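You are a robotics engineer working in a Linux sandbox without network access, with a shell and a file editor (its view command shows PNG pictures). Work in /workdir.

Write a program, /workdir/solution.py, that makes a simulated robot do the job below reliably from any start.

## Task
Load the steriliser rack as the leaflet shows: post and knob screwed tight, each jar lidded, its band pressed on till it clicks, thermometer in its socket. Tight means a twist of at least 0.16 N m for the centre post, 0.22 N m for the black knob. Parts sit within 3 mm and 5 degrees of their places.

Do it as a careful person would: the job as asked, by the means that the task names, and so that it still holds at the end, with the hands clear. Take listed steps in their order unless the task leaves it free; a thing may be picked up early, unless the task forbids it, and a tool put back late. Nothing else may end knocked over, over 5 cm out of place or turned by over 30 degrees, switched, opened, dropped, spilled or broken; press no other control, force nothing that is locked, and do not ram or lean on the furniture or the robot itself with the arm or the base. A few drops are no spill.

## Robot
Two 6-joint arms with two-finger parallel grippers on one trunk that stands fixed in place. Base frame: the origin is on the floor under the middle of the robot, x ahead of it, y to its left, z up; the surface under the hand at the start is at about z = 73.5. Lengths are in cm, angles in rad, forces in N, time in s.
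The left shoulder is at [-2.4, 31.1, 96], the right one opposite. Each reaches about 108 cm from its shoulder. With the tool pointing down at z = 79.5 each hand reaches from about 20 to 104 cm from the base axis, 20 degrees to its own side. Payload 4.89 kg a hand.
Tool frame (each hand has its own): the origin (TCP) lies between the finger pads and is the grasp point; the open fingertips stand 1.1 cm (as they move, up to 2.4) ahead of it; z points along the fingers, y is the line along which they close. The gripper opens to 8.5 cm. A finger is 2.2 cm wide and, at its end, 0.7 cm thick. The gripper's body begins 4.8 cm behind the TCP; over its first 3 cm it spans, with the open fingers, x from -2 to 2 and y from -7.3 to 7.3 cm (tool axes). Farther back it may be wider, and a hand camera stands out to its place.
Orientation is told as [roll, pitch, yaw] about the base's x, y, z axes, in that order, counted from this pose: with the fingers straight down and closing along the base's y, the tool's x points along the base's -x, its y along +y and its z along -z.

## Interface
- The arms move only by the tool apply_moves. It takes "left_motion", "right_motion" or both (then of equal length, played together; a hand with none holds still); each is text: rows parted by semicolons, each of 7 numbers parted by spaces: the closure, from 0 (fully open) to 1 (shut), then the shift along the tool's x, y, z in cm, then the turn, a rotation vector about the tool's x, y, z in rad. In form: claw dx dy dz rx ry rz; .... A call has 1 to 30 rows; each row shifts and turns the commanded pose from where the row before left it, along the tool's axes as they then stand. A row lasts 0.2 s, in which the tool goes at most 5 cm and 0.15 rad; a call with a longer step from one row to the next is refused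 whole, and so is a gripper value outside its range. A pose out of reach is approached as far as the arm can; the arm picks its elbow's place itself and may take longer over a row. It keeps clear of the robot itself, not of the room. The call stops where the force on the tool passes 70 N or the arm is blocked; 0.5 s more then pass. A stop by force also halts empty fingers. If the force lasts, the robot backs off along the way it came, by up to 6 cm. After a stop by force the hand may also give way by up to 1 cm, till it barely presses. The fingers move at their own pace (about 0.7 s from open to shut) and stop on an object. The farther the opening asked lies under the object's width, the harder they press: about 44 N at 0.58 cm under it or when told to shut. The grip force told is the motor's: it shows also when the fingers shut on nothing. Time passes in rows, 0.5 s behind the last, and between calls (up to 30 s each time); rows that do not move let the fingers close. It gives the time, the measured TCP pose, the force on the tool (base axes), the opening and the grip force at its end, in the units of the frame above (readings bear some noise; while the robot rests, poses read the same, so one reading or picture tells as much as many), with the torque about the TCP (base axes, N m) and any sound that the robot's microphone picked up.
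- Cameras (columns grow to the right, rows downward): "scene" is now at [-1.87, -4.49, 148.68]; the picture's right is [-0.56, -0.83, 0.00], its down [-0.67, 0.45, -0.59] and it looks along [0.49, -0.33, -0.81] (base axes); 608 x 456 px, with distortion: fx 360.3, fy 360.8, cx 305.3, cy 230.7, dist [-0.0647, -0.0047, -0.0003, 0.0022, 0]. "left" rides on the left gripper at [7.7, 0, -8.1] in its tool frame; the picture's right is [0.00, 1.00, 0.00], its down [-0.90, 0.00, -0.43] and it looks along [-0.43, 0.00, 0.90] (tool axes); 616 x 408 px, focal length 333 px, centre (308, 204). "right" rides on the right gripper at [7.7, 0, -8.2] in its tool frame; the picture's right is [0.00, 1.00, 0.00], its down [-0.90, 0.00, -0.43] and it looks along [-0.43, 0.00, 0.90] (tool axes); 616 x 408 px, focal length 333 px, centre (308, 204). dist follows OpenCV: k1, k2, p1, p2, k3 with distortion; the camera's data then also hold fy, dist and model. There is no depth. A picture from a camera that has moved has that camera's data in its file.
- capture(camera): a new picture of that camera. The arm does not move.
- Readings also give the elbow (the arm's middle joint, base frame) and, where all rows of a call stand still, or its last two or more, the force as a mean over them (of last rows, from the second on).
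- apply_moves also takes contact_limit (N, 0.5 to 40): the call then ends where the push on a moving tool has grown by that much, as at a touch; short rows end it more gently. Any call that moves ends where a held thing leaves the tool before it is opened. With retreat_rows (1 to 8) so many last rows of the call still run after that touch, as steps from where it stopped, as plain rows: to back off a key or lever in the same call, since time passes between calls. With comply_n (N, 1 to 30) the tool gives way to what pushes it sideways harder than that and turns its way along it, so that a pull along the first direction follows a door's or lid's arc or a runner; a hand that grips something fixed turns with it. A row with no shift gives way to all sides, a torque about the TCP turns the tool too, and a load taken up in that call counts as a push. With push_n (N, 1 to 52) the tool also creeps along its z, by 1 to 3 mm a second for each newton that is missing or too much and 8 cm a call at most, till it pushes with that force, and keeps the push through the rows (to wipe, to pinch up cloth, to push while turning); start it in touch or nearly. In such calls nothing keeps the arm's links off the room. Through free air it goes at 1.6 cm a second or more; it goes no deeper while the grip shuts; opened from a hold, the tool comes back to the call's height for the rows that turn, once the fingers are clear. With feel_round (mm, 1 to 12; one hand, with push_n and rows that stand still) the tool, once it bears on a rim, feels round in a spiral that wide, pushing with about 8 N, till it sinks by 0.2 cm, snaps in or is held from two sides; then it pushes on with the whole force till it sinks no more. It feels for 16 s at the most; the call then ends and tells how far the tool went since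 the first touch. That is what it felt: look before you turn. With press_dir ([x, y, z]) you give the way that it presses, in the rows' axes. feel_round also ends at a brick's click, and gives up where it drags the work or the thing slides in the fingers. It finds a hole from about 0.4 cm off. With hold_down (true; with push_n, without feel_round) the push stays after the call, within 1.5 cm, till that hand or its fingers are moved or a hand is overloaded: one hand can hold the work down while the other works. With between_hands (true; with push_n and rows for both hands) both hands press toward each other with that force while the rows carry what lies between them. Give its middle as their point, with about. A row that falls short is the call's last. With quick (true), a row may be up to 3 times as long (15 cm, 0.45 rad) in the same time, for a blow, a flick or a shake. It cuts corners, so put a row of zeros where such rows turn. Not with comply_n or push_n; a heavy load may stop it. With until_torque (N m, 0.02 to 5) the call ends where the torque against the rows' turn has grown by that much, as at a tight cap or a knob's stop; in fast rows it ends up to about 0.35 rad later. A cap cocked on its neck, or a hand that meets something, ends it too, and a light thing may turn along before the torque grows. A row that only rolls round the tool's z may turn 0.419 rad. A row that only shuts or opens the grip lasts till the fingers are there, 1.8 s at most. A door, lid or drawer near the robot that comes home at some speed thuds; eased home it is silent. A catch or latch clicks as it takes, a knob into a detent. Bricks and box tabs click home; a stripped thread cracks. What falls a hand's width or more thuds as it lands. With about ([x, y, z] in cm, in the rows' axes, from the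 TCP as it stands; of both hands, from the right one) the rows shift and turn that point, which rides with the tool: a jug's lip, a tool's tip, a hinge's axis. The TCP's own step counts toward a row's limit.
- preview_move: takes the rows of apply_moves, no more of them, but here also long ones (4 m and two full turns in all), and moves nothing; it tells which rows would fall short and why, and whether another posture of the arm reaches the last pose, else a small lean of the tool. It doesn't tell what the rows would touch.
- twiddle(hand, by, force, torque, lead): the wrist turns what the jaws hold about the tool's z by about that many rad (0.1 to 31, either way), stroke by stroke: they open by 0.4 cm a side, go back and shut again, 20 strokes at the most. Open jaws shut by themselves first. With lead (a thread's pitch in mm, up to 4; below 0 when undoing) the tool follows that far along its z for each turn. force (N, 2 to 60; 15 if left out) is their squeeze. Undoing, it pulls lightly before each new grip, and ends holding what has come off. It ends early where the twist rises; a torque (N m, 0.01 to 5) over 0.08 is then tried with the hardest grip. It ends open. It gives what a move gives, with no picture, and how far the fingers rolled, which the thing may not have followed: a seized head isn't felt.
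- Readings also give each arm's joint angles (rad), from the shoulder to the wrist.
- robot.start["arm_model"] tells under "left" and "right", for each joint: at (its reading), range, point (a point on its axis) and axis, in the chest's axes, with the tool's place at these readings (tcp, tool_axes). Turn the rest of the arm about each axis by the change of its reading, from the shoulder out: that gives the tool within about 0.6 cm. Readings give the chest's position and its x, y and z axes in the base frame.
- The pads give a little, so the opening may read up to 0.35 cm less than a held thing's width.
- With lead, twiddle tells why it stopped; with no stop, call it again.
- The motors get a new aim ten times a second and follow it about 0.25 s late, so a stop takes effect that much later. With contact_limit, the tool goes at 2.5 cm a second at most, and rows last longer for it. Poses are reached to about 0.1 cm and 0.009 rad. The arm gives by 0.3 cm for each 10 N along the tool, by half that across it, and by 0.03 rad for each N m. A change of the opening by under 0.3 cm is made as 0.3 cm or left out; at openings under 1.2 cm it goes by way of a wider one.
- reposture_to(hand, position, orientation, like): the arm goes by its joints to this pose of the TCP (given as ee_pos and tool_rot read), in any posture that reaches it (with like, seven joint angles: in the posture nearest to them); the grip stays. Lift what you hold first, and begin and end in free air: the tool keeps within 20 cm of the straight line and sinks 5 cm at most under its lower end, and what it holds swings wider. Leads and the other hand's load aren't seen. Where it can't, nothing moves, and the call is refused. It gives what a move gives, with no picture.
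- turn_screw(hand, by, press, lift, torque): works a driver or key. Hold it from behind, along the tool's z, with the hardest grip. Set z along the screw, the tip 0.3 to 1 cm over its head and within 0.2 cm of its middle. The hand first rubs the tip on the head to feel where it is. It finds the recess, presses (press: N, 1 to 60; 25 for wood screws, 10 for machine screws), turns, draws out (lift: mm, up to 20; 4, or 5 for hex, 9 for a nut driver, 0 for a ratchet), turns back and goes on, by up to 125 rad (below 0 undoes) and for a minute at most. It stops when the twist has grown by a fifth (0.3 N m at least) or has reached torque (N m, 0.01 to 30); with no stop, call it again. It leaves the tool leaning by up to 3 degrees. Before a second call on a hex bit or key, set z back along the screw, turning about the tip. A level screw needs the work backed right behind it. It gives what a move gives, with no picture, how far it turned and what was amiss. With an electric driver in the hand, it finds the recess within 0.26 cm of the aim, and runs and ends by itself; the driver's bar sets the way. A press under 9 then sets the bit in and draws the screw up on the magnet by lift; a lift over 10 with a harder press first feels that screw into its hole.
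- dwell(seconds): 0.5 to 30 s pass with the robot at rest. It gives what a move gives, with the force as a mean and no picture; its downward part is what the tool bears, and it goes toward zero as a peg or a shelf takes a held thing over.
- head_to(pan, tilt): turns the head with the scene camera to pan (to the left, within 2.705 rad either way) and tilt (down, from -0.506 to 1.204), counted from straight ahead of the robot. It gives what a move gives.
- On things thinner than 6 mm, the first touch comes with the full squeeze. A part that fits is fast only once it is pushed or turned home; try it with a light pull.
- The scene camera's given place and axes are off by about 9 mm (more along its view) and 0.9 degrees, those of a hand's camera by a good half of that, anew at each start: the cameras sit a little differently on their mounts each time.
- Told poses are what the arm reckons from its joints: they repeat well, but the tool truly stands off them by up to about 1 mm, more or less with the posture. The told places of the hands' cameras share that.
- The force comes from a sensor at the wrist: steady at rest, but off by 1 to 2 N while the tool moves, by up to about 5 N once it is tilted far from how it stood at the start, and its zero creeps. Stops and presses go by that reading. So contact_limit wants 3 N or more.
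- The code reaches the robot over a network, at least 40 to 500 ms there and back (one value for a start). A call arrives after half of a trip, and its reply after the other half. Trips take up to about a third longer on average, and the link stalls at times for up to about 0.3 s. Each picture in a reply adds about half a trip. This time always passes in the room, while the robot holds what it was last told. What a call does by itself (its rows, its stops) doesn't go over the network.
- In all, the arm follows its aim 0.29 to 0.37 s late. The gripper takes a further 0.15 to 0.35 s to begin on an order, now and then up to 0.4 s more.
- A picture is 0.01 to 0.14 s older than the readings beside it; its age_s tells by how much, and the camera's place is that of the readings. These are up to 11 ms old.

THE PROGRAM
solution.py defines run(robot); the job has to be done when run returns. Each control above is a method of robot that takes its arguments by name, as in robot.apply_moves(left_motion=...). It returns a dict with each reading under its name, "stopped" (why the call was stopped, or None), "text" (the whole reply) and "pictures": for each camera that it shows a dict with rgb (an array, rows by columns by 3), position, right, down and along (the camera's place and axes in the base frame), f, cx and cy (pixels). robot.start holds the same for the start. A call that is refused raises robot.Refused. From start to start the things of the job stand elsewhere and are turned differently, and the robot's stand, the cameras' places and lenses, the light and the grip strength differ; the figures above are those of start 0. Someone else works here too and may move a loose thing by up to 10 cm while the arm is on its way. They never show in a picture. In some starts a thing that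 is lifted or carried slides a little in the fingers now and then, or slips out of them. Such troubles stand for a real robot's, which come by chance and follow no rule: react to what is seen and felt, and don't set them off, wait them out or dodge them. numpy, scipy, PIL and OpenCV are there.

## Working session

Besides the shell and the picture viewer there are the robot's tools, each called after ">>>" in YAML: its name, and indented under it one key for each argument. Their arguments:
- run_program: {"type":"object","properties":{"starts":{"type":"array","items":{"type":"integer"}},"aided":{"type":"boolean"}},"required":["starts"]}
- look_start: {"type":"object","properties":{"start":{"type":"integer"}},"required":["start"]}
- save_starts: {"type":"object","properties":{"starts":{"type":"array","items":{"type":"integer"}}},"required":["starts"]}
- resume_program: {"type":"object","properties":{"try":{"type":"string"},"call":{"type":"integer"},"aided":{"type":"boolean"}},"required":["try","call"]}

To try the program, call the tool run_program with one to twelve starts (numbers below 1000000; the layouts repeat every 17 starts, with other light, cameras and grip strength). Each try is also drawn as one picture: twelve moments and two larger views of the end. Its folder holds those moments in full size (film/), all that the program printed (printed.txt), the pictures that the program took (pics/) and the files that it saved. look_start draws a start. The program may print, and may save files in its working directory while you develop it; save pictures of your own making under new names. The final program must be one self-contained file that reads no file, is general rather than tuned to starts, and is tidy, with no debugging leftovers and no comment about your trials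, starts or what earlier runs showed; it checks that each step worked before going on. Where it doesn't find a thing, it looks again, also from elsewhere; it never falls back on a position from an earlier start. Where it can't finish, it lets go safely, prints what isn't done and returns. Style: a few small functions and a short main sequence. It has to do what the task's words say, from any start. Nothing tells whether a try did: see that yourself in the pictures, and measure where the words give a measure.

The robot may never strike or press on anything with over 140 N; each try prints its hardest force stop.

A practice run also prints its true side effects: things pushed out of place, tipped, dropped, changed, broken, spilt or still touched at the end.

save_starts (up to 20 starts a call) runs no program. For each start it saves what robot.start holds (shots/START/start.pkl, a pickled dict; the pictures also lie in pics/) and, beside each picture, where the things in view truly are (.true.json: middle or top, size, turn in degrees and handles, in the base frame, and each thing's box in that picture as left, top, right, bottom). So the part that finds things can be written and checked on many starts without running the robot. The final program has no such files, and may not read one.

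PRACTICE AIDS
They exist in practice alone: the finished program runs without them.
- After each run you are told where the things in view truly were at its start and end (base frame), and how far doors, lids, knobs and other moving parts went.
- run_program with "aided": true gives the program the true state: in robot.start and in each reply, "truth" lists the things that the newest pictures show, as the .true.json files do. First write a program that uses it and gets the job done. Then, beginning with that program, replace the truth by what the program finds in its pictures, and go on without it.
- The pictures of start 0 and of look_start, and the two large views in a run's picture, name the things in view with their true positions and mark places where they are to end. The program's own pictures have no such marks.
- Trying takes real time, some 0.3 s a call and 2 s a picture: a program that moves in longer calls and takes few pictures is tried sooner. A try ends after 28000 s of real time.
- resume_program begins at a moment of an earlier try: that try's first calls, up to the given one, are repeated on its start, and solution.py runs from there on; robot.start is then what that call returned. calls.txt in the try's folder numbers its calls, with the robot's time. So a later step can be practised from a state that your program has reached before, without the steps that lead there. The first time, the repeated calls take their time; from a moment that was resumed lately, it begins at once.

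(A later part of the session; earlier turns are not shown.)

```bash
cd /workdir && cat src/c_vision.py src/d_hand.py
```

```text
# ---------------------------------------------------------------- seeing

CAMERA = np.array([7.68, 0, -8.15])


def soft(value):
    return 0.5 + 0.5 * np.tanh(value)


def colour_masks(rgb):
    """How much each pixel is of each colour, with the table's wood as the reference."""
    image = cv2.GaussianBlur(rgb.astype(np.float32), (0, 0), 0.6) + 6
    r, g, b = cv2.split(image)
    wood = (g > 0.45 * r) & (g < 0.78 * r) & (b > 0.3 * g) & (b < 0.85 * g) & (r > 60)
    if wood.mean() > 0.05:
        r, g, b = cv2.split(image / np.median(image[wood], axis=0) * np.float32([166, 112, 70]))
    grey = soft((b - 0.67 * r) / 20) * soft((1.5 * r - b) / 25) * soft((r - 80) / 22) * soft((r - g + 25) / 12)
    ridge = cv2.morphologyEx(np.log(b), cv2.MORPH_TOPHAT, np.ones((13, 13)))
    pit = cv2.morphologyEx(np.log(g), cv2.MORPH_BLACKHAT, np.ones((13, 13)))
    return {GREY: grey,
            WHITE: grey * soft((g - 135) / 28),
            WIRE: grey * soft((ridge - 0.3) / 0.2),
            SPOT: soft((pit - 0.3) / 0.25),
            BLACK: soft((30 - abs(r - b)) / 18) * soft((120 - r) / 50),
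            WALNUT: soft((b / r - 0.5) / 0.06) * soft((150 - r) / 25),
            CHERRY: soft((r + b - 2 * g - 38) / 20) * soft((r - b) / 15),
            FILLING: np.maximum(soft((0.55 - g / r) / 0.05), soft((b / g - 0.8) / 0.08) / 2),
            GLASS: soft((g / r - 0.72 - 1.2 * np.maximum(abs(b / g - 0.54) - 0.08, 0)) / 0.06),
            GREEN: soft((g - r + 5) / 30) * soft((g - b + 5) / 15),
            ORANGE: soft((r - g - 95) / 25 + (r - 180) / 12),
            YELLOW: soft((g - b - 70) / 28) * soft((g - 0.62 * r) / 18),
            BRASS: soft(((g - b) / r - 0.36) / 0.08 + (g - b - 50) / 40),
            BLUE: soft((b - r - 5) / 45) * soft((b - g - 5) / 20)}


class View:
    """One picture of the hand camera; `offset` and `mount` correct the camera's told pose."""

    def __init__(self, picture, tool, width, offset, mount):
        self.picture, self.tool, self.width = picture, tool, width
        self.told = frame(picture['position'])
        self.told[:3, :3] = np.transpose([picture[axis] for axis in ('right', 'down', 'along')])
        self.pose = offset @ self.told @ mount
        f, cx, cy = picture['f'], picture['cx'] - 0.5, picture['cy'] - 0.5
        self.lens = np.array([[f, 0, cx], [0, f, cy], [0, 0, 1]])

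    def pixels(self, points, pose=None):
        seen = carry(inv(self.pose if pose is None else pose), points) @ self.lens.T
        return seen[..., :2] / np.maximum(seen[..., 2:], 0.5)

    @cached_property
    def masks(self):
        """The colour masks, unknown (nan) where the fingers are."""
        hidden = np.zeros(self.picture['rgb'].shape[:2], np.uint8)
        for low, high in finger_boxes(self.width):
            corners = np.stack(np.meshgrid(*zip(low - 0.08, high + 0.08)), -1).reshape(-1, 3)
            cv2.fillConvexPoly(hidden, cv2.convexHull(self.pixels(carry(self.tool, corners)).astype(np.int32)), 1)
        masks = colour_masks(self.picture['rgb'])
        return {colour: np.where(hidden, np.float32('nan'), mask) for colour, mask in masks.items()}

    def sample(self, colour, points):
        pixels = self.pixels(points).astype(np.float32)
        return cv2.remap(self.masks[colour], pixels, None, cv2.INTER_LINEAR, borderValue=np.nan)

    def sample_grid(self, colour, corner, size, step):
        """A colour on a level grid of points."""
        project = self.lens @ inv(self.pose)[:3]
        return cv2.warpPerspective(self.masks[colour], np.c_[project[:, :2] * step, project @ [*corner, 1]], size,
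                                   flags=cv2.INTER_LINEAR | cv2.WARP_INVERSE_MAP, borderValue=np.nan)


def probes(kind, pose, eye, margin):
    """Per colour, the points just inside and just outside the edges that show from `eye`."""
    toward, margin = carry(inv(pose), eye[None])[0], margin + kind.blur
    facing = kind.edges[:, 3:5] @ toward[:2] / norm(kind.edges[:, 3:5], axis=1) / max(norm(toward[:2]), 1e-3)
    facing *= np.where(kind.edges[:, 5] * (toward[2] - kind.edges[:, 2]) > 0, -1, 1)
    edges = kind.edges[(facing >= kind.edges[:, 8] - 1e-6) & (facing <= kind.edges[:, 9] + 1e-6)]
    for colour in np.unique(edges[:, 6]):
        own = edges[edges[:, 6] == colour]
        yield int(colour), own[:, :3] - own[:, 3:6] * np.minimum(margin, own[:, 7:8]), own[:, :3] + own[:, 3:6] * margin


def match(views, kind, poses, margin):
    """For each pose, the mean colour contrast across the kind's edges."""
    total, seen, wanted = np.zeros((3, len(poses)))
    for view in views:
        for colour, inside, outside in probes(kind, poses[0], view.pose[:3, 3], margin):
            contrast = view.sample(colour, carry(poses, inside)) - view.sample(colour, carry(poses, outside))
            total += np.nansum(contrast, 1)
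            seen += np.isfinite(contrast).sum(1)
            wanted += len(inside) / len(views)
    return total / np.maximum(seen, 0.5 * wanted)


def fit(views, kind, pose, spread, about=None):
    """Best pose near `pose`, and its match. `spread` is the doubt in the axes of `about`."""
    about = pose if about is None else about
    random = np.random.default_rng(0)
    mean, cov = np.zeros(6), np.diag(np.square(spread))
    least = cov / max(spread[:3]) ** 2 / 4
    for margin in np.geomspace(np.clip(max(spread[:3]), 0.2, 0.4), 0.07, 12):
        steps = random.multivariate_normal(mean, cov + least * margin ** 2, 500)
        steps[0] = mean
        scores = match(views, kind, about @ nudges(steps) @ inv(about) @ pose, margin)
        best = steps[np.argsort(scores)[-40:]]
        mean, cov = best.mean(0), 1.2 * np.cov(best.T) + 0.1 * cov
    pose = about @ nudges(mean[None]) @ inv(about) @ pose
    return pose[0], match(views, kind, pose, 0.2)[0]


def match_grid(views, kind, pose, size, step):
    """The match of a kind at each shift of a pose on a level grid."""
    total, seen, wanted = np.zeros(size[::-1], np.float32), 0, 0
    for colour, inside, outside in probes(kind, pose, pose[:3, 3] + [0, 0, 1], 0.45):
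        inside, outside = (carry(pose, points[::1 + len(points) // 30]) for points in (inside, outside))
        wanted += len(inside)
        for view, (a, b) in product(views, zip(inside, outside)):
            contrast = view.sample_grid(colour, a, size, step) - view.sample_grid(colour, b, size, step)
            known = np.isfinite(contrast)
            total += np.where(known, contrast, 0)
            seen += known.astype(np.float32)
    return total / np.maximum(seen, wanted * min(len(views), 1.5))


def scan(views, kind, step=0.5):
    """The likeliest poses of a kind on the table with their matches, best first."""
    near, far, right, left = WORK_AREA
    size = int((far - near) / step), int((left - right) / step)
    poses = [frame((near, right, TABLE + kind.rest[0]), yaw, kind.rest[1]) for yaw in kind.yaws]
    maps = [match_grid(views, kind.cue or kind, pose, size, step) for pose in poses]
    score, turn = np.max(maps, 0), np.argmax(maps, 0)
    peaks = np.argwhere(score == cv2.dilate(score, np.ones((13, 13))))
    peaks = peaks[np.argsort(-score[tuple(peaks.T)])[:40]]
    return [(frame((x * step, y * step, 0)) @ poses[turn[y, x]], score[y, x]) for y, x in peaks]


def turned_to_socket(views, plate):
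    """The rack's pose, given roughly that of its round plate."""
    plate, _ = fit(views, PLATE, plate, (0.8, 0.8, 0, 0, 0, 0))
    turns = np.array([plate @ frame(yaw=yaw) for yaw in np.arange(0, 2 * np.pi, 0.02)])
    return turns[match(views, SLEEVE, turns, 0.4).argmax()]


def hole_pixels(view, rack):
    """The rack's holes that show in a view, and their pixels."""
    dark = np.nan_to_num(view.masks[SPOT])
    count, labels, stats, _ = cv2.connectedComponentsWithStats((dark > 0.4).astype(np.uint8))
    expected = view.pixels(carry(rack, HOLES))
    for label in range(1, count):
        wide, high, area = stats[label, 2:]
        if area >= 6 and max(wide, high) < 12 and area > 0.55 * wide * high:
            spot = labels == label
            middle = np.average(np.argwhere(spot)[:, ::-1], axis=0, weights=dark[spot] - 0.35)
            gaps = norm(expected - middle, axis=1)
            if gaps.min() < 4:
                yield [*HOLES[gaps.argmin()], *middle]


def calibrate(views, rack):
    """The camera's corrections and the rack's pose, from the rack's holes in several views."""
    rough = [fit([view], RACK, rack, (0.7, 0.7, 0.4, 0, 0, 0.03))[0] for view in views]
    found = [np.reshape(list(hole_pixels(view, pose)), (-1, 5)) for view, pose in zip(views, rough)]

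    def solved(x):
        return nudges(x[None, :6])[0], rack @ frame(x[6:9], x[9])

    def misses(x):
        mount, pose = solved(x)
        gaps = [view.pixels(carry(pose, holes[:, :3]), view.told @ mount) - holes[:, 3:]
                for view, holes in zip(views, found)]
        return np.r_[np.vstack(gaps).ravel(), x[:3] * 0.5]

    result = least_squares(misses, np.zeros(10), loss='soft_l1', f_scale=0.3)
    if sum(len(holes) > 12 for holes in found) < 4 or np.median(abs(result.fun)) > 0.5:
        return None
    offset = frame(np.mean([(view.tool @ frame(CAMERA) - view.told)[:3, 3] for view in views], axis=0))
    mount, pose = solved(result.x)
    return (offset, mount), offset @ pose


# ---------------------------------------------------------------- moving

FULL_WIDTH = 8.53
ARM_AXIS = np.array([6.0, -42.0])


def tool_pose(place, yaw=0.0, pitch=0.0, roll=0.0):
    return frame(place, yaw, pitch, roll) @ np.diag([-1.0, 1, -1, 1])


def pitch_of(tool):
    return np.arctan2(tool[2, 0], -tool[2, 2])


def camera_over(x, y, distance, yaw=0.0, pitch=0.44):
    """The tool pose from which the camera looks at a point of the table; by default straight down."""
    return tool_pose((x, y, TABLE), yaw, pitch) @ frame(distance * np.array([0.43, 0, -0.9]) - CAMERA)


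def wrist(tool):
    """The right arm's bearing at a tool pose, and points along its wrist's links."""
    middle = tool[:3, 3] - 24.2 * tool[:3, 2]
    x, y = middle[:2] - ARM_AXIS
    bearing = np.arctan2(y, x) - np.arcsin(min(13.4 / np.hypot(x, y), 1))
    side = np.array([-np.sin(bearing), np.cos(bearing), 0])
    back = np.cross(side, tool[:3, 2])
    joint = middle + 10 * back / norm(back)
    return bearing, np.array([(middle + joint) / 2, joint, joint - 6.5 * side, joint - 13 * side])


def twist(tool):
    """How far the hand is turned from the middle of its range."""
    return (heading(tool) - wrist(tool)[0] + np.pi) % (2 * np.pi) - np.pi


def swing(start, goal):
    """Poses from start to goal that turn the way the wrist's range allows."""
    yaws = [wrist(pose)[0] + twist(pose) for pose in (start, goal)]
    pitches = [pitch_of(pose) for pose in (start, goal)]
    shares = np.linspace(0, 1, 2 + int(abs(yaws[1] - yaws[0]) / 1.2))[1:-1]
    return [tool_pose((start + share * (goal - start))[:3, 3], *(np.interp(share, (0, 1), a) for a in (yaws, pitches)))
            for share in shares] + [goal]


class Hand:
    """One arm with its gripper and camera. Every move is reckoned from the measured pose."""

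    def __init__(self, robot, side):
        self.robot, self.side = robot, side
        self.corrections = np.eye(4), np.eye(4)
        self.closure, self.load, self.clicked = 0.0, None, False
        self.read(robot.start)

    def read(self, reply):
        roll, pitch, yaw = reply[f'{self.side}_tool_rot']
        self.pose = tool_pose(reply[f'{self.side}_ee_pos'], yaw, pitch, roll)
        self.width, self.squeeze = reply[f'{self.side}_width'], reply[f'{self.side}_grasp_force']
        self.torque = np.array(reply[f'{self.side}_torque'])
        self.stopped, self.text = reply.get('stopped'), reply.get('text', '')
        self.clicked = self.clicked or 'snap' in self.text or 'click' in self.text

    def rows(self, goals, step=4.8, turn=0.145):
        rows = []
        for start, goal in zip([self.pose, *goals], goals):
            change = inv(start) @ goal
            spin = Rotation.from_matrix(change[:3, :3]).as_rotvec()
            count = 1 + int(max(norm(change[:3, 3]) / step, norm(spin) / turn))
            shift, spin = change[:3, 3] / count, spin / count
            rows += [[*Rotation.from_rotvec(-spin * i).apply(shift), *spin] for i in range(count)]
        return rows

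    def motion(self, rows):
        return {f'{self.side}_motion': '; '.join(' '.join(f'{v:.5f}' for v in (self.closure, *row)) for row in rows)}

    def play(self, rows, **options):
        for first in range(0, len(rows), 30):
            self.read(self.robot.apply_moves(**self.motion(rows[first:first + 30]), **options))
            if self.stopped:
                return False
        return True

    def reaches(self, goals):
        try:
            return 'every row is in reach' in self.robot.preview_move(**self.motion(self.rows(goals, 100, 1.5)))['text']
        except self.robot.Refused:
            return False

    def move(self, *goals):
        """Moves through free air; true if it got there."""
        return self.play(self.rows(goals)) and norm((self.pose - goals[-1])[:3, 3]) < 1

    def feel(self, goal, force=8, step=0.5):
        """Moves slowly and stops at a touch; true if there was none."""
        return self.play(self.rows([goal], step), contact_limit=force)

    def trim(self, goal):
        for _ in range(3):
            if norm((self.pose - goal)[:3, 3]) > 0.06 or norm((self.pose - goal)[:3, :3]) > 0.01:
                self.feel(goal)

    def push(self, force, **options):
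        self.play([[0] * 6] * 8, push_n=force, **options)

    def twiddle(self, torque):
        """Screws on what is between the fingers; true once it takes the torque."""
        self.read(self.robot.twiddle(hand=self.side, by=28, lead=1.25, torque=torque, force=25))
        return 'rose to the torque' in self.text

    def open(self, width):
        self.closure = float(np.clip(1 - width / FULL_WIDTH, 0, 1))
        self.play([[0] * 6])

    def holds(self):
        """Whether the load is in the fingers; a doubtful reading is taken again."""
        if self.squeeze < 20 or self.stopped:
            self.play([[0] * 6] * 3)
        return self.squeeze > 5 and abs(self.width - self.load.grip.width) < 0.4

    def look(self):
        picture = self.robot.capture(camera=self.side)['pictures'][self.side]
        return View(picture, self.pose, self.width, *self.corrections)
```

```bash
cd /workdir && cat src/e_scene.py src/f_plan.py
```

```text
# ---------------------------------------------------------------- the table

CLEAR = 16.0
HIGH = TABLE + 29.5
PARTS = (STAR, JAR, LID, BAND, POST, KNOB, THERMOMETER)


class Scene:
    """What is known to be on the table. Loaded parts are kept in the rack's frame."""

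    def __init__(self):
        self.rack = None
        self.fixed, self.loose, self.loaded = [], [], []
        self.surveys, self.wanted = 0, None

    def points(self, without=None):
        racked = [Thing(RACK, self.rack), *(Thing(part.kind, self.rack @ part.pose) for part in self.loaded)]
        return np.vstack([thing.points() for thing in racked + self.fixed + self.loose if thing is not without])

    def easels(self):
        return [thing.pose for thing in self.fixed if thing.kind is EASEL]

    def front(self):
        """The x up to which the easels leave the table free."""
        return min([pose[0, 3] for pose in self.easels()], default=self.rack[0, 3] + 15)

    def inland(self, x, y):
        """How far a place lies from the table's near edge and its ends."""
        marks = self.easels() if len(self.easels()) == 2 else [self.rack]
        return min(x - self.front() + 53, 59.5 - abs(y - np.mean(marks, axis=0)[1, 3]))

    def has_room(self, thing):
        middle = thing.middle()
        gaps = [norm(other.middle() - middle) for other in self.loose if other.kind is not THERMOMETER]
        if thing.kind in FALLEN:
            gaps += [norm(other.points()[:, :2] - middle, axis=1).min() + 1 for other in self.loose]
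        return (middle[0] < self.front() + 3 and norm(middle - self.rack[:2, 3]) > 10.4 and self.inland(*middle) > 1
                and (thing.kind is THERMOMETER or min(gaps, default=9) > 2.2))

    def of(self, kind):
        return [thing for thing in self.loose if thing.kind is kind]

    def fallen(self, kind):
        return [thing for thing in self.loose if thing.kind.upright is kind]

    def racked(self, kind):
        return [part for part in self.loaded if part.kind is kind]


def route(hand, scene, goal, hanging=2.5):
    """Up, across the free middle of the table, and on to a pose above the goal."""
    level = max(TABLE + CLEAR + hanging, goal[2, 3])
    up, over = raised(hand.pose, max(level - hand.pose[2, 3], 0)), raised(goal, level - goal[2, 3])
    start, end = (frame((np.clip(pose[0, 3], 42, scene.front() - 9) - pose[0, 3], 0, 0)) @ pose for pose in (up, over))
    return [up, start, *swing(start, end), over]


def overview(hand, spots, distance):
    """Pictures from above everything, as straight down as the arm's reach allows."""
    views = []
    for x, y in spots:
        up = raised(hand.pose, max(HIGH - hand.pose[2, 3], 0))
        paths = [[up, *swing(up, camera_over(x, y, distance, 0, pitch))] for pitch in (0.44, 0.3, 0.15, 0)]
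        hand.move(*next(filter(hand.reaches, paths), paths[-1]))
        views.append(hand.look())
    return views


def table_views(hand, scene):
    """Pictures of the whole table, from other places each time."""
    dx, dy = [(0, 0), (-5, 10), (4, -10)][scene.surveys % 3]
    scene.surveys += 1
    return overview(hand, np.add([(46, -88), (46, -48), (46, -8), (72, -8), (72, -48), (72, -88)], (dx, dy)), 50)


def best(pairs):
    return max(pairs, key=lambda pair: pair[1])


def measure_rolled(views, thing, doubt):
    """Fits a jar or post that lies on its side, flat or with one end propped up."""
    kind, half = thing.kind, thing.kind.half()
    middle = frame((*(thing.pose @ half)[:2, 3], TABLE + kind.rest[0]), heading(thing.pose))
    starts = [middle @ frame(yaw=yaw, pitch=np.pi / 2) @ inv(half) for yaw in ROUND[::6]]
    flat, score = best(fit(views, kind, start, (doubt, doubt, 0, 0, 0, 0.2), middle) for start in starts)
    free, better = fit(views, kind, flat, (doubt, doubt, doubt, 0.1, 0.2, 0), flat @ half)
    if better > score + 0.08 and 0 < (free @ half - middle)[2, 3] < 2.5:
        return Thing(kind, free, True), better
    return Thing(kind, flat), score


def measure(views, thing, doubt):
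    """Fits a thing as it lies. Of a propped knob only the line of its lean can be told."""
    kind, pose, half = thing.kind, thing.pose, thing.kind.half()
    if kind in (JAR_DOWN, POST_DOWN):
        return measure_rolled(views, thing, doubt)
    if kind in (KNOB, THERMOMETER):
        ways = (1, 1, 1, 0.4, 0.4, 0) if kind is KNOB else (1, 1, 1.5, 0.1, 0.15, 0)
        free, score = fit(views, kind, pose, doubt * np.array(ways), pose @ half)
        middle, yaw = (free @ half)[:3, 3], np.arctan2(free[1, 2], free[0, 2])
        if 1.5 < middle[2] - TABLE < 3.5 and lean(free) > 0.3:
            return Thing(kind, frame(middle, yaw, 0 if kind is KNOB else lean(free)) @ inv(half), True), score
        pose = frame(middle, yaw, kind.rest[1]) @ inv(half)
        pose[2, 3] = TABLE + kind.rest[0] + 1.2 * (middle[2] > TABLE + 1.8)
    spread = doubt, doubt, 0, 0, 0, 0.1 * doubt * (len(kind.yaws) > 1)
    pose, score = fit(views, kind, pose, spread, frame((pose @ half)[:3, 3]))
    return Thing(kind, pose), score


def sightings(views, scene, forms, count):
    """The things that match at the likeliest places of each form, best first; in doubt a part counts as upright."""
    found = []
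    for form in forms:
        likely = [(pose, rough) for pose, rough in scan(views, form) if scene.has_room(Thing(form, pose))]
        for pose, rough in likely[:count]:
            thing, score = measure(views, Thing(form, pose), 0.6)
            if score > form.sure:
                found.append((thing, rough + score - 0.25 * (form.rest[1] > 1)))
    return [thing for thing, _ in sorted(found, key=lambda pair: -pair[1])]


def find_kind(views, scene, kind, forms, spare):
    missing = kind.count - len(scene.racked(kind))
    scene.loose = [thing for thing in scene.loose if thing.kind is not kind]
    for thing in sightings(views, scene, forms, missing + spare) if missing else []:
        if len(scene.of(kind) + scene.fallen(kind)) < missing and scene.has_room(thing):
            scene.loose.append(thing)


def find_parts(views, scene):
    """Finds the parts that are not yet loaded. The kind in work is sought with more care, as one may have fallen."""
    scene.loose = []
    for kind in PARTS:
        find_kind(views, scene, kind, [kind], 3)
    if scene.wanted:
        forms = [form for form in (*PARTS, *FALLEN) if scene.wanted in (form, form.upright)]
        find_kind(views, scene, scene.wanted, forms, 6)


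def find_easels(views, scene):
    for pose, score in scan(views, EASEL):
        if score > EASEL.sure and all(apart(pose, other.pose) > 40 for other in scene.fixed):
            scene.fixed.append(Thing(EASEL, pose))


def find_block(views, scene, post):
    """The wooden block that the post stands on."""
    turns = np.array([post.pose @ frame(yaw=yaw) @ frame((5.2, 0, -1.2)) for yaw in BLOCK.yaws])
    scene.fixed = [thing for thing in scene.fixed if thing.kind is not BLOCK]
    scene.fixed.append(Thing(BLOCK, turns[match(views, BLOCK, turns, 0.25).argmax()]))


def rack_views(hand, plate):
    """Close pictures of the rack, with the hand turned and leant in different ways."""
    views = []
    for dx, dy, yaw, pitch in [(-3, -9, -1.5, 0.1), (-6, 0, -1.4, 0.44), (0, 9, 0, 0),
                               (0, -9, 0, 0.44), (-6, 0, 1.4, 0.44), (-3, 9, 1.5, 0.1)]:
        hand.move(*swing(hand.pose, camera_over(plate[0, 3] + dx, plate[1, 3] + dy, 35, yaw, pitch)))
        views.append(hand.look())
    return views


def first_survey(hand, scene):
    """Finds the rack, calibrates the camera on it, and finds all other things."""
    for _ in range(3):
        views = table_views(hand, scene)
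        plate, score = scan(views, PLATE)[0]
        close = rack_views(hand, plate) if score > PLATE.sure / 2 else []
        solved = close and calibrate(close + views, turned_to_socket(close, plate))
        if solved:
            hand.corrections, scene.rack = solved
            close, views = ([View(view.picture, view.tool, view.width, *hand.corrections) for view in group]
                            for group in (close, views))
            if abs(heading(inv(scene.rack) @ turned_to_socket(close, scene.rack))) < 0.08:
                find_easels(views, scene)
                return find_parts(views, scene)
    raise Unfinished('the rack was not found')


def find_rack(views, scene):
    rack, score = fit(views, RACK, scene.rack, (0.3, 0.3, 0, 0, 0, 0.02))
    if score < RACK.sure:
        plate = frame((*scan(views, PLATE)[0][0][:2, 3], scene.rack[2, 3]))
        rack, score = fit(views, RACK, turned_to_socket(views, plate), (0.3, 0.3, 0, 0, 0, 0.02))
    if score > RACK.sure and abs(carry(rack, HOLES) - carry(scene.rack, HOLES)).max() > 0.1:
        scene.rack = rack
    return score > RACK.sure


def survey(hand, scene):
    views = table_views(hand, scene)
    find_rack(views, scene)
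    find_parts(views, scene)


# ---------------------------------------------------------------- choosing a grip

FIFTHS = np.arange(5) * 2 * np.pi / 5
LEANS = (0, 0.3, -0.3)


@dataclass
class Grip:
    height: float           # where on the part's axis
    width: float
    reach: float            # how far the fingertips pass that place
    pitches: tuple = LEANS
    turns: tuple = tuple(ROUND)
    ledge: float = 0        # the height of the part under the fingertips

    @property
    def opening(self):
        return self.width + 1.3


def grasps(thing, grip, pitch):
    """Tool poses that take a thing with the fingers closing level, clear of what it lies on."""
    spot = (thing.pose @ frame((0, 0, grip.height)))[:3, 3]
    floor = thing.points()[:, 2].min() + grip.ledge
    spot[2] = max(spot[2], floor + 0.25 + grip.reach * np.cos(pitch) + 1.1 * abs(np.sin(pitch)))
    back = frame((0, 0, grip.reach - fingertip(grip.width)))
    return [tool_pose(spot, heading(thing.pose) + turn, pitch) @ back for turn in grip.turns]


def gaps(tool, width, points):
    """How near each piece of the hand and wrist comes to the points."""
    boxes = hand_boxes(width)[:, None].astype(np.float32)
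    beyond = abs(carry(inv(tool), points).astype(np.float32) - boxes.mean(2)) - np.ptp(boxes, axis=2) / 2
    hand = norm(np.maximum(beyond, 0), axis=2) + np.minimum(beyond.max(2), 0)
    links = norm(points - wrist(tool)[1][:, None], axis=2) - 5.5
    return np.vstack([hand, links]).min(1)


def ranked(tools, width, points):
    """(cost, least gap, pose) of the tool poses that suit the arm, best first."""
    spot = tools[0][:3, 3]
    wanted = norm(points[:, :2] - spot[:2], axis=1) < 12 + 2 * np.maximum(points[:, 2] - spot[2], 0)
    points = np.vstack([points[wanted & (points[:, 2] > spot[2] - 5)], [spot - 50]])
    rated = []
    for tool in tools:
        if abs(twist(tool)) < 2.97 and norm(wrist(tool)[1][1, :2] - ARM_AXIS) > 21.5:
            near = gaps(tool, width, points)
            cost = np.exp(-np.maximum(near, -1.5) / 0.4).sum() + 0.03 * abs(twist(tool)) + 0.6 * abs(tool[2, 0])
            rated.append((cost, near.min(), tool))
    return sorted(rated, key=lambda option: option[0])


def placings(target, held, turns):
    return [target @ frame(yaw=turn) @ inv(held) for turn in turns]


def first_in_reach(hand, scene, options):
    """The first of the ranked options whose tool pose the arm can get to."""
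    for option in options[:25]:
        if hand.reaches([*route(hand, scene, raised(option[2], 7)), option[2]]):
            return option
    return None


def choose(hand, scene, things, grips, target=None, turns=ROUND):
    """(cost, least gap, tool pose, thing, grip) of the freest way to take one of the things to a target."""
    options, placing = [], {}
    for thing in things:
        others = scene.points(without=thing)
        for rank, grip in enumerate(grips):
            for pitch in grip.pitches:
                picks = ranked(grasps(thing, grip, pitch), grip.opening, others)
                if picks and target is not None and pitch not in placing:
                    places = ranked(placings(target, inv(picks[0][2]) @ thing.pose, turns), grip.opening, others)
                    placing[pitch] = places[0][0] if places else 99
                extra = placing.get(pitch, 0) + 0.3 * rank
                options += [(cost + extra, gap, tool, thing, grip) for cost, gap, tool in picks[:12:2]]
    return first_in_reach(hand, scene, sorted(options, key=lambda option: option[0]))
```

```bash
cd /workdir && cat src/g_carry.py src/h_task.py
```

```text
# ---------------------------------------------------------------- taking and setting down

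GRIPS = {POST: [Grip(6.3, 2.6, 0.9, (0,))],
         JAR: [Grip(4.8, 5.75, 1.15)],
         LID: [Grip(2.3, 1.77, 0.72, ledge=1.33)],
         BAND: [Grip(0.9, 5.6, 0.65)],
         STAR: [Grip(1.7, 2.52, 0.95, turns=tuple(FIFTHS), ledge=0.5)],
         KNOB: [Grip(1.2, 3.31, 0.8, (0,))],
         THERMOMETER: [Grip(12.68, 3.55, 0.9, (0.74,), (0,))],
         POST_DOWN: [Grip(5.5, 2.6, 0.9, (0.95,), (0,))],
         JAR_DOWN: [Grip(4.2, 5.75, 1.15, (0.95,), (0,))],
         LID_DOWN: [Grip(0.7, 4.85, 1.4, (0.95,), (0,))],
         BAND_OVER: [Grip(0.8, 5.65, 1.1, (0.95,), (0,))]}


@dataclass
class Load:
    """A part in the fingers."""
    thing: Thing
    grip: Grip
    origin: np.ndarray  # the tool's pose where it was taken
    held: np.ndarray    # its pose in the tool's frame

    def hanging(self, tool):
        return tool[2, 3] - carry(tool @ self.held, self.thing.kind.body)[:, 2].min()


def expect(condition, trouble):
    if not condition:
        raise Mishap(trouble)


def relocate(views, thing):
    """Measures a thing anew. One that seemed fallen may stand, and the thermometer may lie the other way round."""
    forms = [thing]
    if thing.kind is THERMOMETER:
        stem = frame(carry(thing.pose, np.array([[0, 0, 6]]))[0])
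        forms.append(Thing(THERMOMETER, stem @ frame(yaw=np.pi) @ inv(stem) @ thing.pose))
    if thing.kind.upright:
        forms.append(Thing(thing.kind.upright, frame((*thing.middle(), TABLE + thing.kind.upright.rest[0]))))
    seen, score = best(measure(views, form, 0.6) for form in forms)
    expect(score > seen.kind.sure, 'it is not where it was')
    thing.kind, thing.pose, thing.propped = seen.kind, seen.pose, seen.propped


def inspect(hand, thing):
    """Measures a thing from three sides; gives the pictures."""
    x, y = thing.middle()
    views = overview(hand, [(max(x - 4, 40), y - 14), (max(x - 4, 40), y + 14), (min(x + 15, 72), y)], 42)
    relocate(views, thing)
    return views


def grasp(hand, thing, grip, like):
    """Comes down on a thing and shuts the fingers on it, turned as near to the pose `like` as can be."""
    tool = min(grasps(thing, grip, pitch_of(like)), key=lambda pose: norm((pose - like)[:3, :3]))
    hand.trim(raised(tool, (hand.pose - tool)[2, 3]))
    hand.feel(tool, step=0.25)
    hand.trim(tool)
    expect(norm((hand.pose - tool)[:3, 3]) < 0.3, 'the fingers met something')
    hand.open(grip.width - 0.72)
    held = inv(hand.pose) @ thing.pose
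    held[1, 3] -= (held @ frame((0, 0, grip.height)))[1, 3]
    hand.load = Load(thing, grip, hand.pose, held)
    expect(hand.holds(), 'the fingers missed it')


def take(hand, scene, option, views):
    """Corrects a planned grip by a close picture, takes the part and lifts it."""
    expect(option, 'there is no way to take it')
    _, _, planned, thing, grip = option
    hand.open(grip.opening)
    above = raised(planned, 7)
    expect(hand.move(*route(hand, scene, above)) and hand.feel(above, step=1), 'the way to it is not free')
    if views is not None:
        relocate([*views, hand.look()], thing)
    grasp(hand, thing, grip, planned)
    hand.play(hand.rows([raised(hand.pose, 4)], 1))
    expect(hand.holds(), 'it slipped')


def bring(hand, scene, target, turns):
    """Carries the load to above a target; gives the turn of the part that suits the hand."""
    load = hand.load
    others = scene.points(without=load.thing)
    option = first_in_reach(hand, scene, ranked(placings(target, load.held, turns), load.grip.opening, others))
    expect(option, 'its place is out of reach')
    path = route(hand, scene, option[2], load.hanging(option[2]))
    hand.move(*path)
    arrived = norm((hand.pose - path[-1])[:3, 3]) < 1
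    expect(arrived, 'the way to its place is not free' if hand.holds() else 'it slipped')
    return inv(target) @ option[2] @ load.held


def lower(hand, tool, hover, search=3):
    """Lowers the load to a tool pose, feeling round if it lands early; true if it got there.

    `hover` is how far above that pose the load can first meet something.
    A part that finds no lower place and is only a little high has slid in the fingers.
    """
    force = 3.5 if hand.load.thing.kind is THERMOMETER else 5
    if not hand.feel(raised(tool, hover + 0.6), step=1):
        return False
    hand.trim(raised(tool, hover + 0.6))
    hand.feel(raised(tool, -0.4), force, 0.2)
    landed = hand.pose
    if landed[2, 3] > tool[2, 3] + 0.25 and hand.holds():
        hand.push(force + 1, feel_round=search, press_dir=list(-hand.pose[2, :3]))
        if hand.pose[2, 3] > landed[2, 3] - 0.2:
            hand.move(landed)
    return hand.pose[2, 3] < tool[2, 3] + 0.9


def is_enclosed(hand):
    """Whether the stem in the fingers is held from both sides."""
    start, middle = hand.pose, raised(hand.pose, 0.5)
    torques = []
    for side in (-0.4, 0.4):
        hand.play(hand.rows([middle @ frame((0, side, 0))], 0.2))
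        torques.append(hand.torque @ np.cross(middle[:3, 1], [0, 0, 1]))
    hand.play(hand.rows([middle], 0.2))
    hand.feel(start, 3.5, 0.2)
    return torques[0] - torques[1] > 0.15


def aim(view, load, target):
    """The tool pose that sets the load at a target. The star is measured, as it may turn in the fingers."""
    if load.thing.kind is STAR:
        held = view.tool @ load.held
        pose, score = fit([view], STAR, held, (0.2, 0.2, 0.2, 0, 0, 0.06))
        if score > STAR.sure:
            load.held = load.held @ frame(yaw=heading(inv(held) @ pose))
    return target @ inv(load.held)


def set_in(hand, scene, seat, hover, turns):
    """Brings the load into a seat, which is given in the rack's frame, and lets it go.

    A part that slips right over its seat may drop into it, so the caller checks the seat in any case.
    """
    load, kind, rack = hand.load, hand.load.thing.kind, scene.rack
    seat = seat @ bring(hand, scene, rack @ seat, turns)
    above = hand.pose
    for search in (3, 5, 7):
        view = hand.look()
        if kind is not THERMOMETER:
            expect(find_rack([view], scene) and apart(rack, scene.rack) < 1, 'the rack is not where it was')
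        down = hand.holds() and lower(hand, aim(view, load, scene.rack @ seat), hover, search)
        if not hand.holds():
            print(f'{kind.name}: it slipped over its place')
            return release(hand)
        if down and kind is STAR:
            tool = aim(hand.look(), load, scene.rack @ seat)
            hand.trim(frame((hand.pose - tool)[:3, 3]) @ tool)
        if down and (kind is not THERMOMETER or is_enclosed(hand)):
            return release(hand)
        hand.move(raised(hand.pose, hover), above)
    raise Mishap('it does not go in')


def release(hand):
    hand.open(max(hand.width, hand.load.grip.width if hand.load else 0) + 1.3)
    hand.load = None


def withdraw(hand):
    goal = raised(hand.pose, np.clip(HIGH - hand.pose[2, 3], 0, 7))
    hand.move(goal) or hand.move(goal)


def let_go(hand, scene):
    """Puts what the fingers hold back where it came from, and lifts the hand clear."""
    if hand.load and hand.holds():
        origin = hand.load.origin
        if apart(hand.pose, origin) > 1:
            hand.move(*route(hand, scene, origin, hand.load.hanging(hand.pose)))
        lower(hand, origin, 1)
    release(hand)
    withdraw(hand)


def touch(hand, scene, spot, width):
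    """Sets the fingertips down on a spot of the rack; gives how far above it they landed."""
    tools = [tool_pose(carry(scene.rack, spot[None])[0] + [0, 0, fingertip(width) + 1], yaw) for yaw in ROUND]
    option = first_in_reach(hand, scene, ranked(tools, width, scene.points()))
    expect(option and hand.move(*route(hand, scene, option[2])), 'the fingers cannot get to it')
    hand.open(width)
    hand.feel(option[2], 5)
    hand.trim(option[2])
    hand.feel(raised(option[2], -1.6), 5, 0.2)
    return hand.pose[2, 3] - option[2][2, 3] + 1


def is_handy(hand, scene, spot, turns):
    """Whether the hand can freely lay its load at a spot and, if it lies on its side there, take it again."""
    load, grip = hand.load, GRIPS[hand.load.thing.kind][0]
    ways = [placings(spot, load.held, turns)]
    if lean(spot) > 1:
        ways.append(grasps(Thing(load.thing.kind, spot), grip, grip.pitches[0]))
    best = [ranked(tools, grip.opening, scene.points(without=load.thing))[:1] for tools in ways]
    return all(way and way[0][1] > 1 and first_in_reach(hand, scene, way) for way in best)


def free_spot(hand, scene, pitch, turns):
    """A pose on the table, with room around it, where the load can be laid at a pitch."""
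    thing = hand.load.thing
    others = scene.points(without=thing)[:, :2]
    middles = [scene.front(), scene.rack[1, 3]] - np.array(list(product(range(22, 39, 4), range(-40, 41, 4))))
    room = np.array([min(norm(others - middle, axis=1).min(), scene.inland(*middle) - 5) for middle in middles])
    order = np.argsort(0.03 * norm(middles - hand.pose[:2, 3], axis=1) - np.minimum(room, 18))
    for index, yaw in product(order, (0, 0.8, -0.8, 1.6, -1.6)):
        body = carry(frame(yaw=yaw, pitch=pitch), thing.kind.body)
        spot = frame((*middles[index] - body.mean(0)[:2], TABLE - body[:, 2].min()), yaw, pitch)
        if room[index] > np.ptp(body[:, :2], axis=0).max() / 2 + 1.5 and is_handy(hand, scene, spot, turns):
            return spot
    raise Mishap('there is no room to lay it down')


def lay_free(hand, scene, pitch):
    """Lays the load on a free spot of the table, at a pitch."""
    thing = hand.load.thing
    turns = (0,) if np.sin(pitch) > 0.1 else ROUND
    spot = free_spot(hand, scene, pitch, turns)
    tool = spot @ bring(hand, scene, spot, turns) @ inv(hand.load.held)
    hand.feel(raised(tool, 1.5), 5, 1)
    hand.feel(raised(tool, -0.3), 4, 0.2)
    thing.pose = spot
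    release(hand)
    withdraw(hand)


def spare_grips(thing):
    """The ways to take a part that is only to be moved, the safest first."""
    kind, grip = thing.kind, GRIPS[thing.kind][0]
    turns = (0, np.pi) if thing.propped or np.sin(kind.rest[1]) > 0.1 else tuple(ROUND)
    heights = {JAR_DOWN: (2.8, 4.2, 1.4), POST_DOWN: (5.5, 3.5, 1.5)}.get(kind, [grip.height])
    reaches = (1.4, 0.7) if kind is POST_DOWN else (0.7, 0.3)
    grips = [Grip(height, grip.width, reach, turns=turns) for reach in reaches for height in heights]
    return grips + [Grip(height, 0.5, 0.6, turns=turns) for height in (9.3, 7) if kind is THERMOMETER]


def move_free(hand, scene, thing, views):
    """Moves a part that lies awkwardly to a free spot."""
    take(hand, scene, choose(hand, scene, [thing], spare_grips(thing)), views)
    lay_free(hand, scene, thing.kind.rest[1])


def is_awkward(option):
    return not option or option[1] < 0.15 or option[3].propped


def stand_up(hand, scene, thing):
    """Brings a fallen part upright, a quarter turn at a time."""
    views = inspect(hand, thing)
    if lean(thing.pose) > 1 and is_awkward(choose(hand, scene, [thing], GRIPS[thing.kind])):
        move_free(hand, scene, thing, views)
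        views = inspect(hand, thing)
    while lean(thing.pose) > 1:
        take(hand, scene, choose(hand, scene, [thing], GRIPS[thing.kind]), views)
        lay_free(hand, scene, max(lean(thing.pose) - np.pi / 2, 0))
        views = None
    if thing.kind.upright:
        thing.kind, thing.pose = thing.kind.upright, frame((*thing.middle(), TABLE))


# ---------------------------------------------------------------- the steps

def fetch(hand, scene, kind, seat, hover, turns=ROUND):
    """Takes a part of a kind and sets it in its seat."""
    scene.wanted = kind
    for thing in scene.fallen(kind):
        stand_up(hand, scene, thing)
    expect(scene.of(kind), 'it is not to be seen')
    for moved in (False, True):
        views = inspect(hand, scene.of(kind)[0]) if kind in (POST, KNOB, THERMOMETER) else []
        if kind is POST and scene.of(kind)[0].pose[2, 3] > TABLE + 0.6:
            find_block(views, scene, scene.of(kind)[0])
        option = choose(hand, scene, scene.of(kind), GRIPS[kind], scene.rack @ seat, turns)
        if moved or kind not in (KNOB, THERMOMETER) or not is_awkward(option):
            break
        move_free(hand, scene, scene.of(kind)[0], views)
    take(hand, scene, option, views)
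    set_in(hand, scene, seat, hover, turns)
    scene.loose.remove(option[3])


def sight(hand, scene, kind, seat):
    """Looks at a part that was let go, if need be from other places; gives it, and whether it sits well."""
    withdraw(hand)
    target = scene.rack @ seat
    x, y, _ = target[:3, 3]
    look, doubt = (DIAL, 0.5) if kind is THERMOMETER else (kind, 0.2)
    for spots in ([], [(x - 4, y - 4), (x - 4, y + 4)]):
        views = overview(hand, spots, 42) or [hand.look()]
        pose, score = fit(views, look, target, (doubt, doubt, 0, 0, 0, 0.05 * (kind is STAR)))
        if score > look.sure and apart(pose, target) < 2.2 * doubt and abs(heading(inv(target) @ pose)) < 0.065:
            return Thing(kind, pose), True
    expect(look is kind and score > look.sure and apart(pose, target) < 2, 'it is not in its place')
    return Thing(kind, pose), False


def put(hand, scene, kind, seat, hover, turns=ROUND):
    """Brings a part into its seat, and sets it in anew if it sits askew."""
    fetch(hand, scene, kind, seat, hover, turns)
    for tries_left in (2, 1, 0):
        thing, sits = sight(hand, scene, kind, seat)
        if sits:
            return scene.loaded.append(Thing(kind, inv(scene.rack) @ thing.pose))
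        if tries_left:
            take(hand, scene, choose(hand, scene, [thing], GRIPS[kind]), [])
            set_in(hand, scene, seat, hover, turns)
    raise Unfinished(f'the {kind.name} sits askew')


def screw(hand, scene, kind, start, end, hover, torque):
    """Sets a part on the thread in the rack's middle, at height `start`, and turns it down tight to `end`."""
    fetch(hand, scene, kind, frame((0, 0, start)), hover)
    grasp(hand, Thing(kind, scene.rack @ frame((0, 0, start))), GRIPS[kind][0], hand.pose)
    scene.loaded.append(Thing(kind, frame((0, 0, end))))
    tight = any(hand.twiddle(torque) for _ in range(6))
    release(hand)
    if not tight or abs(touch(hand, scene, np.array([0, 0, end + kind.body[:, 2].max()]), 0)) > 0.3:
        raise Unfinished(f'the {kind.name} is not screwed home')
    withdraw(hand)


def press(hand, scene, band):
    """Presses a band down with both fingertips till it clicks."""
    hand.clicked = False
    expect(touch(hand, scene, band.pose[:3, 3] + [0, 0, 1.6], 3.8) > -0.5, 'it is not on its jar')
    for force in (25, 38, 52):
        if not hand.clicked:
            hand.push(force)
    expect(hand.clicked, 'it does not click')
    withdraw(hand)


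def insert_thermometer(hand, scene):
    """Measures the rack anew at its socket and puts the thermometer in."""
    x, y, _ = carry(scene.rack, SOCKET[None])[0]
    expect(find_rack(overview(hand, [(x - 3, y - 6), (x - 3, y + 6)], 42), scene), 'the rack is not to be seen')
    put(hand, scene, THERMOMETER, frame(SOCKET), 4.9)


def uncover(hand, scene):
    """Moves the thermometer away if it lies on another part."""
    for thermometer in scene.of(THERMOMETER):
        stem = carry(thermometer.pose, np.linspace((0, 0, 0), (0, 0, 12), 13))
        if any(norm((stem - thing.pose[:3, 3])[:, :2], axis=1).min() < 3 for thing in scene.of(LID) + scene.of(BAND)):
            move_free(hand, scene, thermometer, inspect(hand, thermometer))


def steps(scene):
    """The leaflet's steps in their order, each as a name and a function of the hand and the scene."""
    yield 'post', partial(screw, kind=POST, start=1.7, end=1.2, hover=1.6, torque=0.22)
    for pocket in POCKETS:
        yield 'jar', partial(put, kind=JAR, seat=frame(pocket), hover=3)
    yield 'lid', uncover
    for jar in scene.racked(JAR):
        yield 'lid', partial(put, kind=LID, seat=raised(jar.pose, 6.77), hover=1.3)
    for lid in scene.racked(LID):
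        yield 'band', partial(put, kind=BAND, seat=raised(lid.pose, 0.31), hover=1.7)
        yield 'band', partial(press, band=scene.loaded[-1])
    yield 'star', partial(put, kind=STAR, seat=frame((0, 0, 9.7)), hover=4.8, turns=FIFTHS)
    yield 'knob', partial(screw, kind=KNOB, start=13.0, end=12.3, hover=1.5, torque=0.29)
    yield 'thermometer', insert_thermometer


def persist(hand, scene, name, step):
    """Does a step; after a mishap it lets go, looks at the table again and starts anew."""
    for _ in range(8):
        try:
            return step(hand, scene)
        except (Mishap, hand.robot.Refused) as trouble:
            print(f'{name}: {trouble}')
            let_go(hand, scene)
            survey(hand, scene)
    raise Unfinished(f'the {name} is not in its place')


def run(robot):
    idle, hand, scene = Hand(robot, 'left'), Hand(robot, 'right'), Scene()
    idle.move(tool_pose((*idle.pose[:2, 3], 113)), tool_pose((38, 40, 113)))
    try:
        first_survey(hand, scene)
        for name, step in steps(scene):
            persist(hand, scene, name, step)
        print('The rack is loaded.')
    except Unfinished as trouble:
        missing = [kind.name for kind in PARTS if len(scene.racked(kind)) < kind.count]
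        print(f'Not done: {trouble}. Still to be loaded: {", ".join(missing)}.')
    hand.move(raised(hand.pose, max(HIGH - hand.pose[2, 3], 0)))
```

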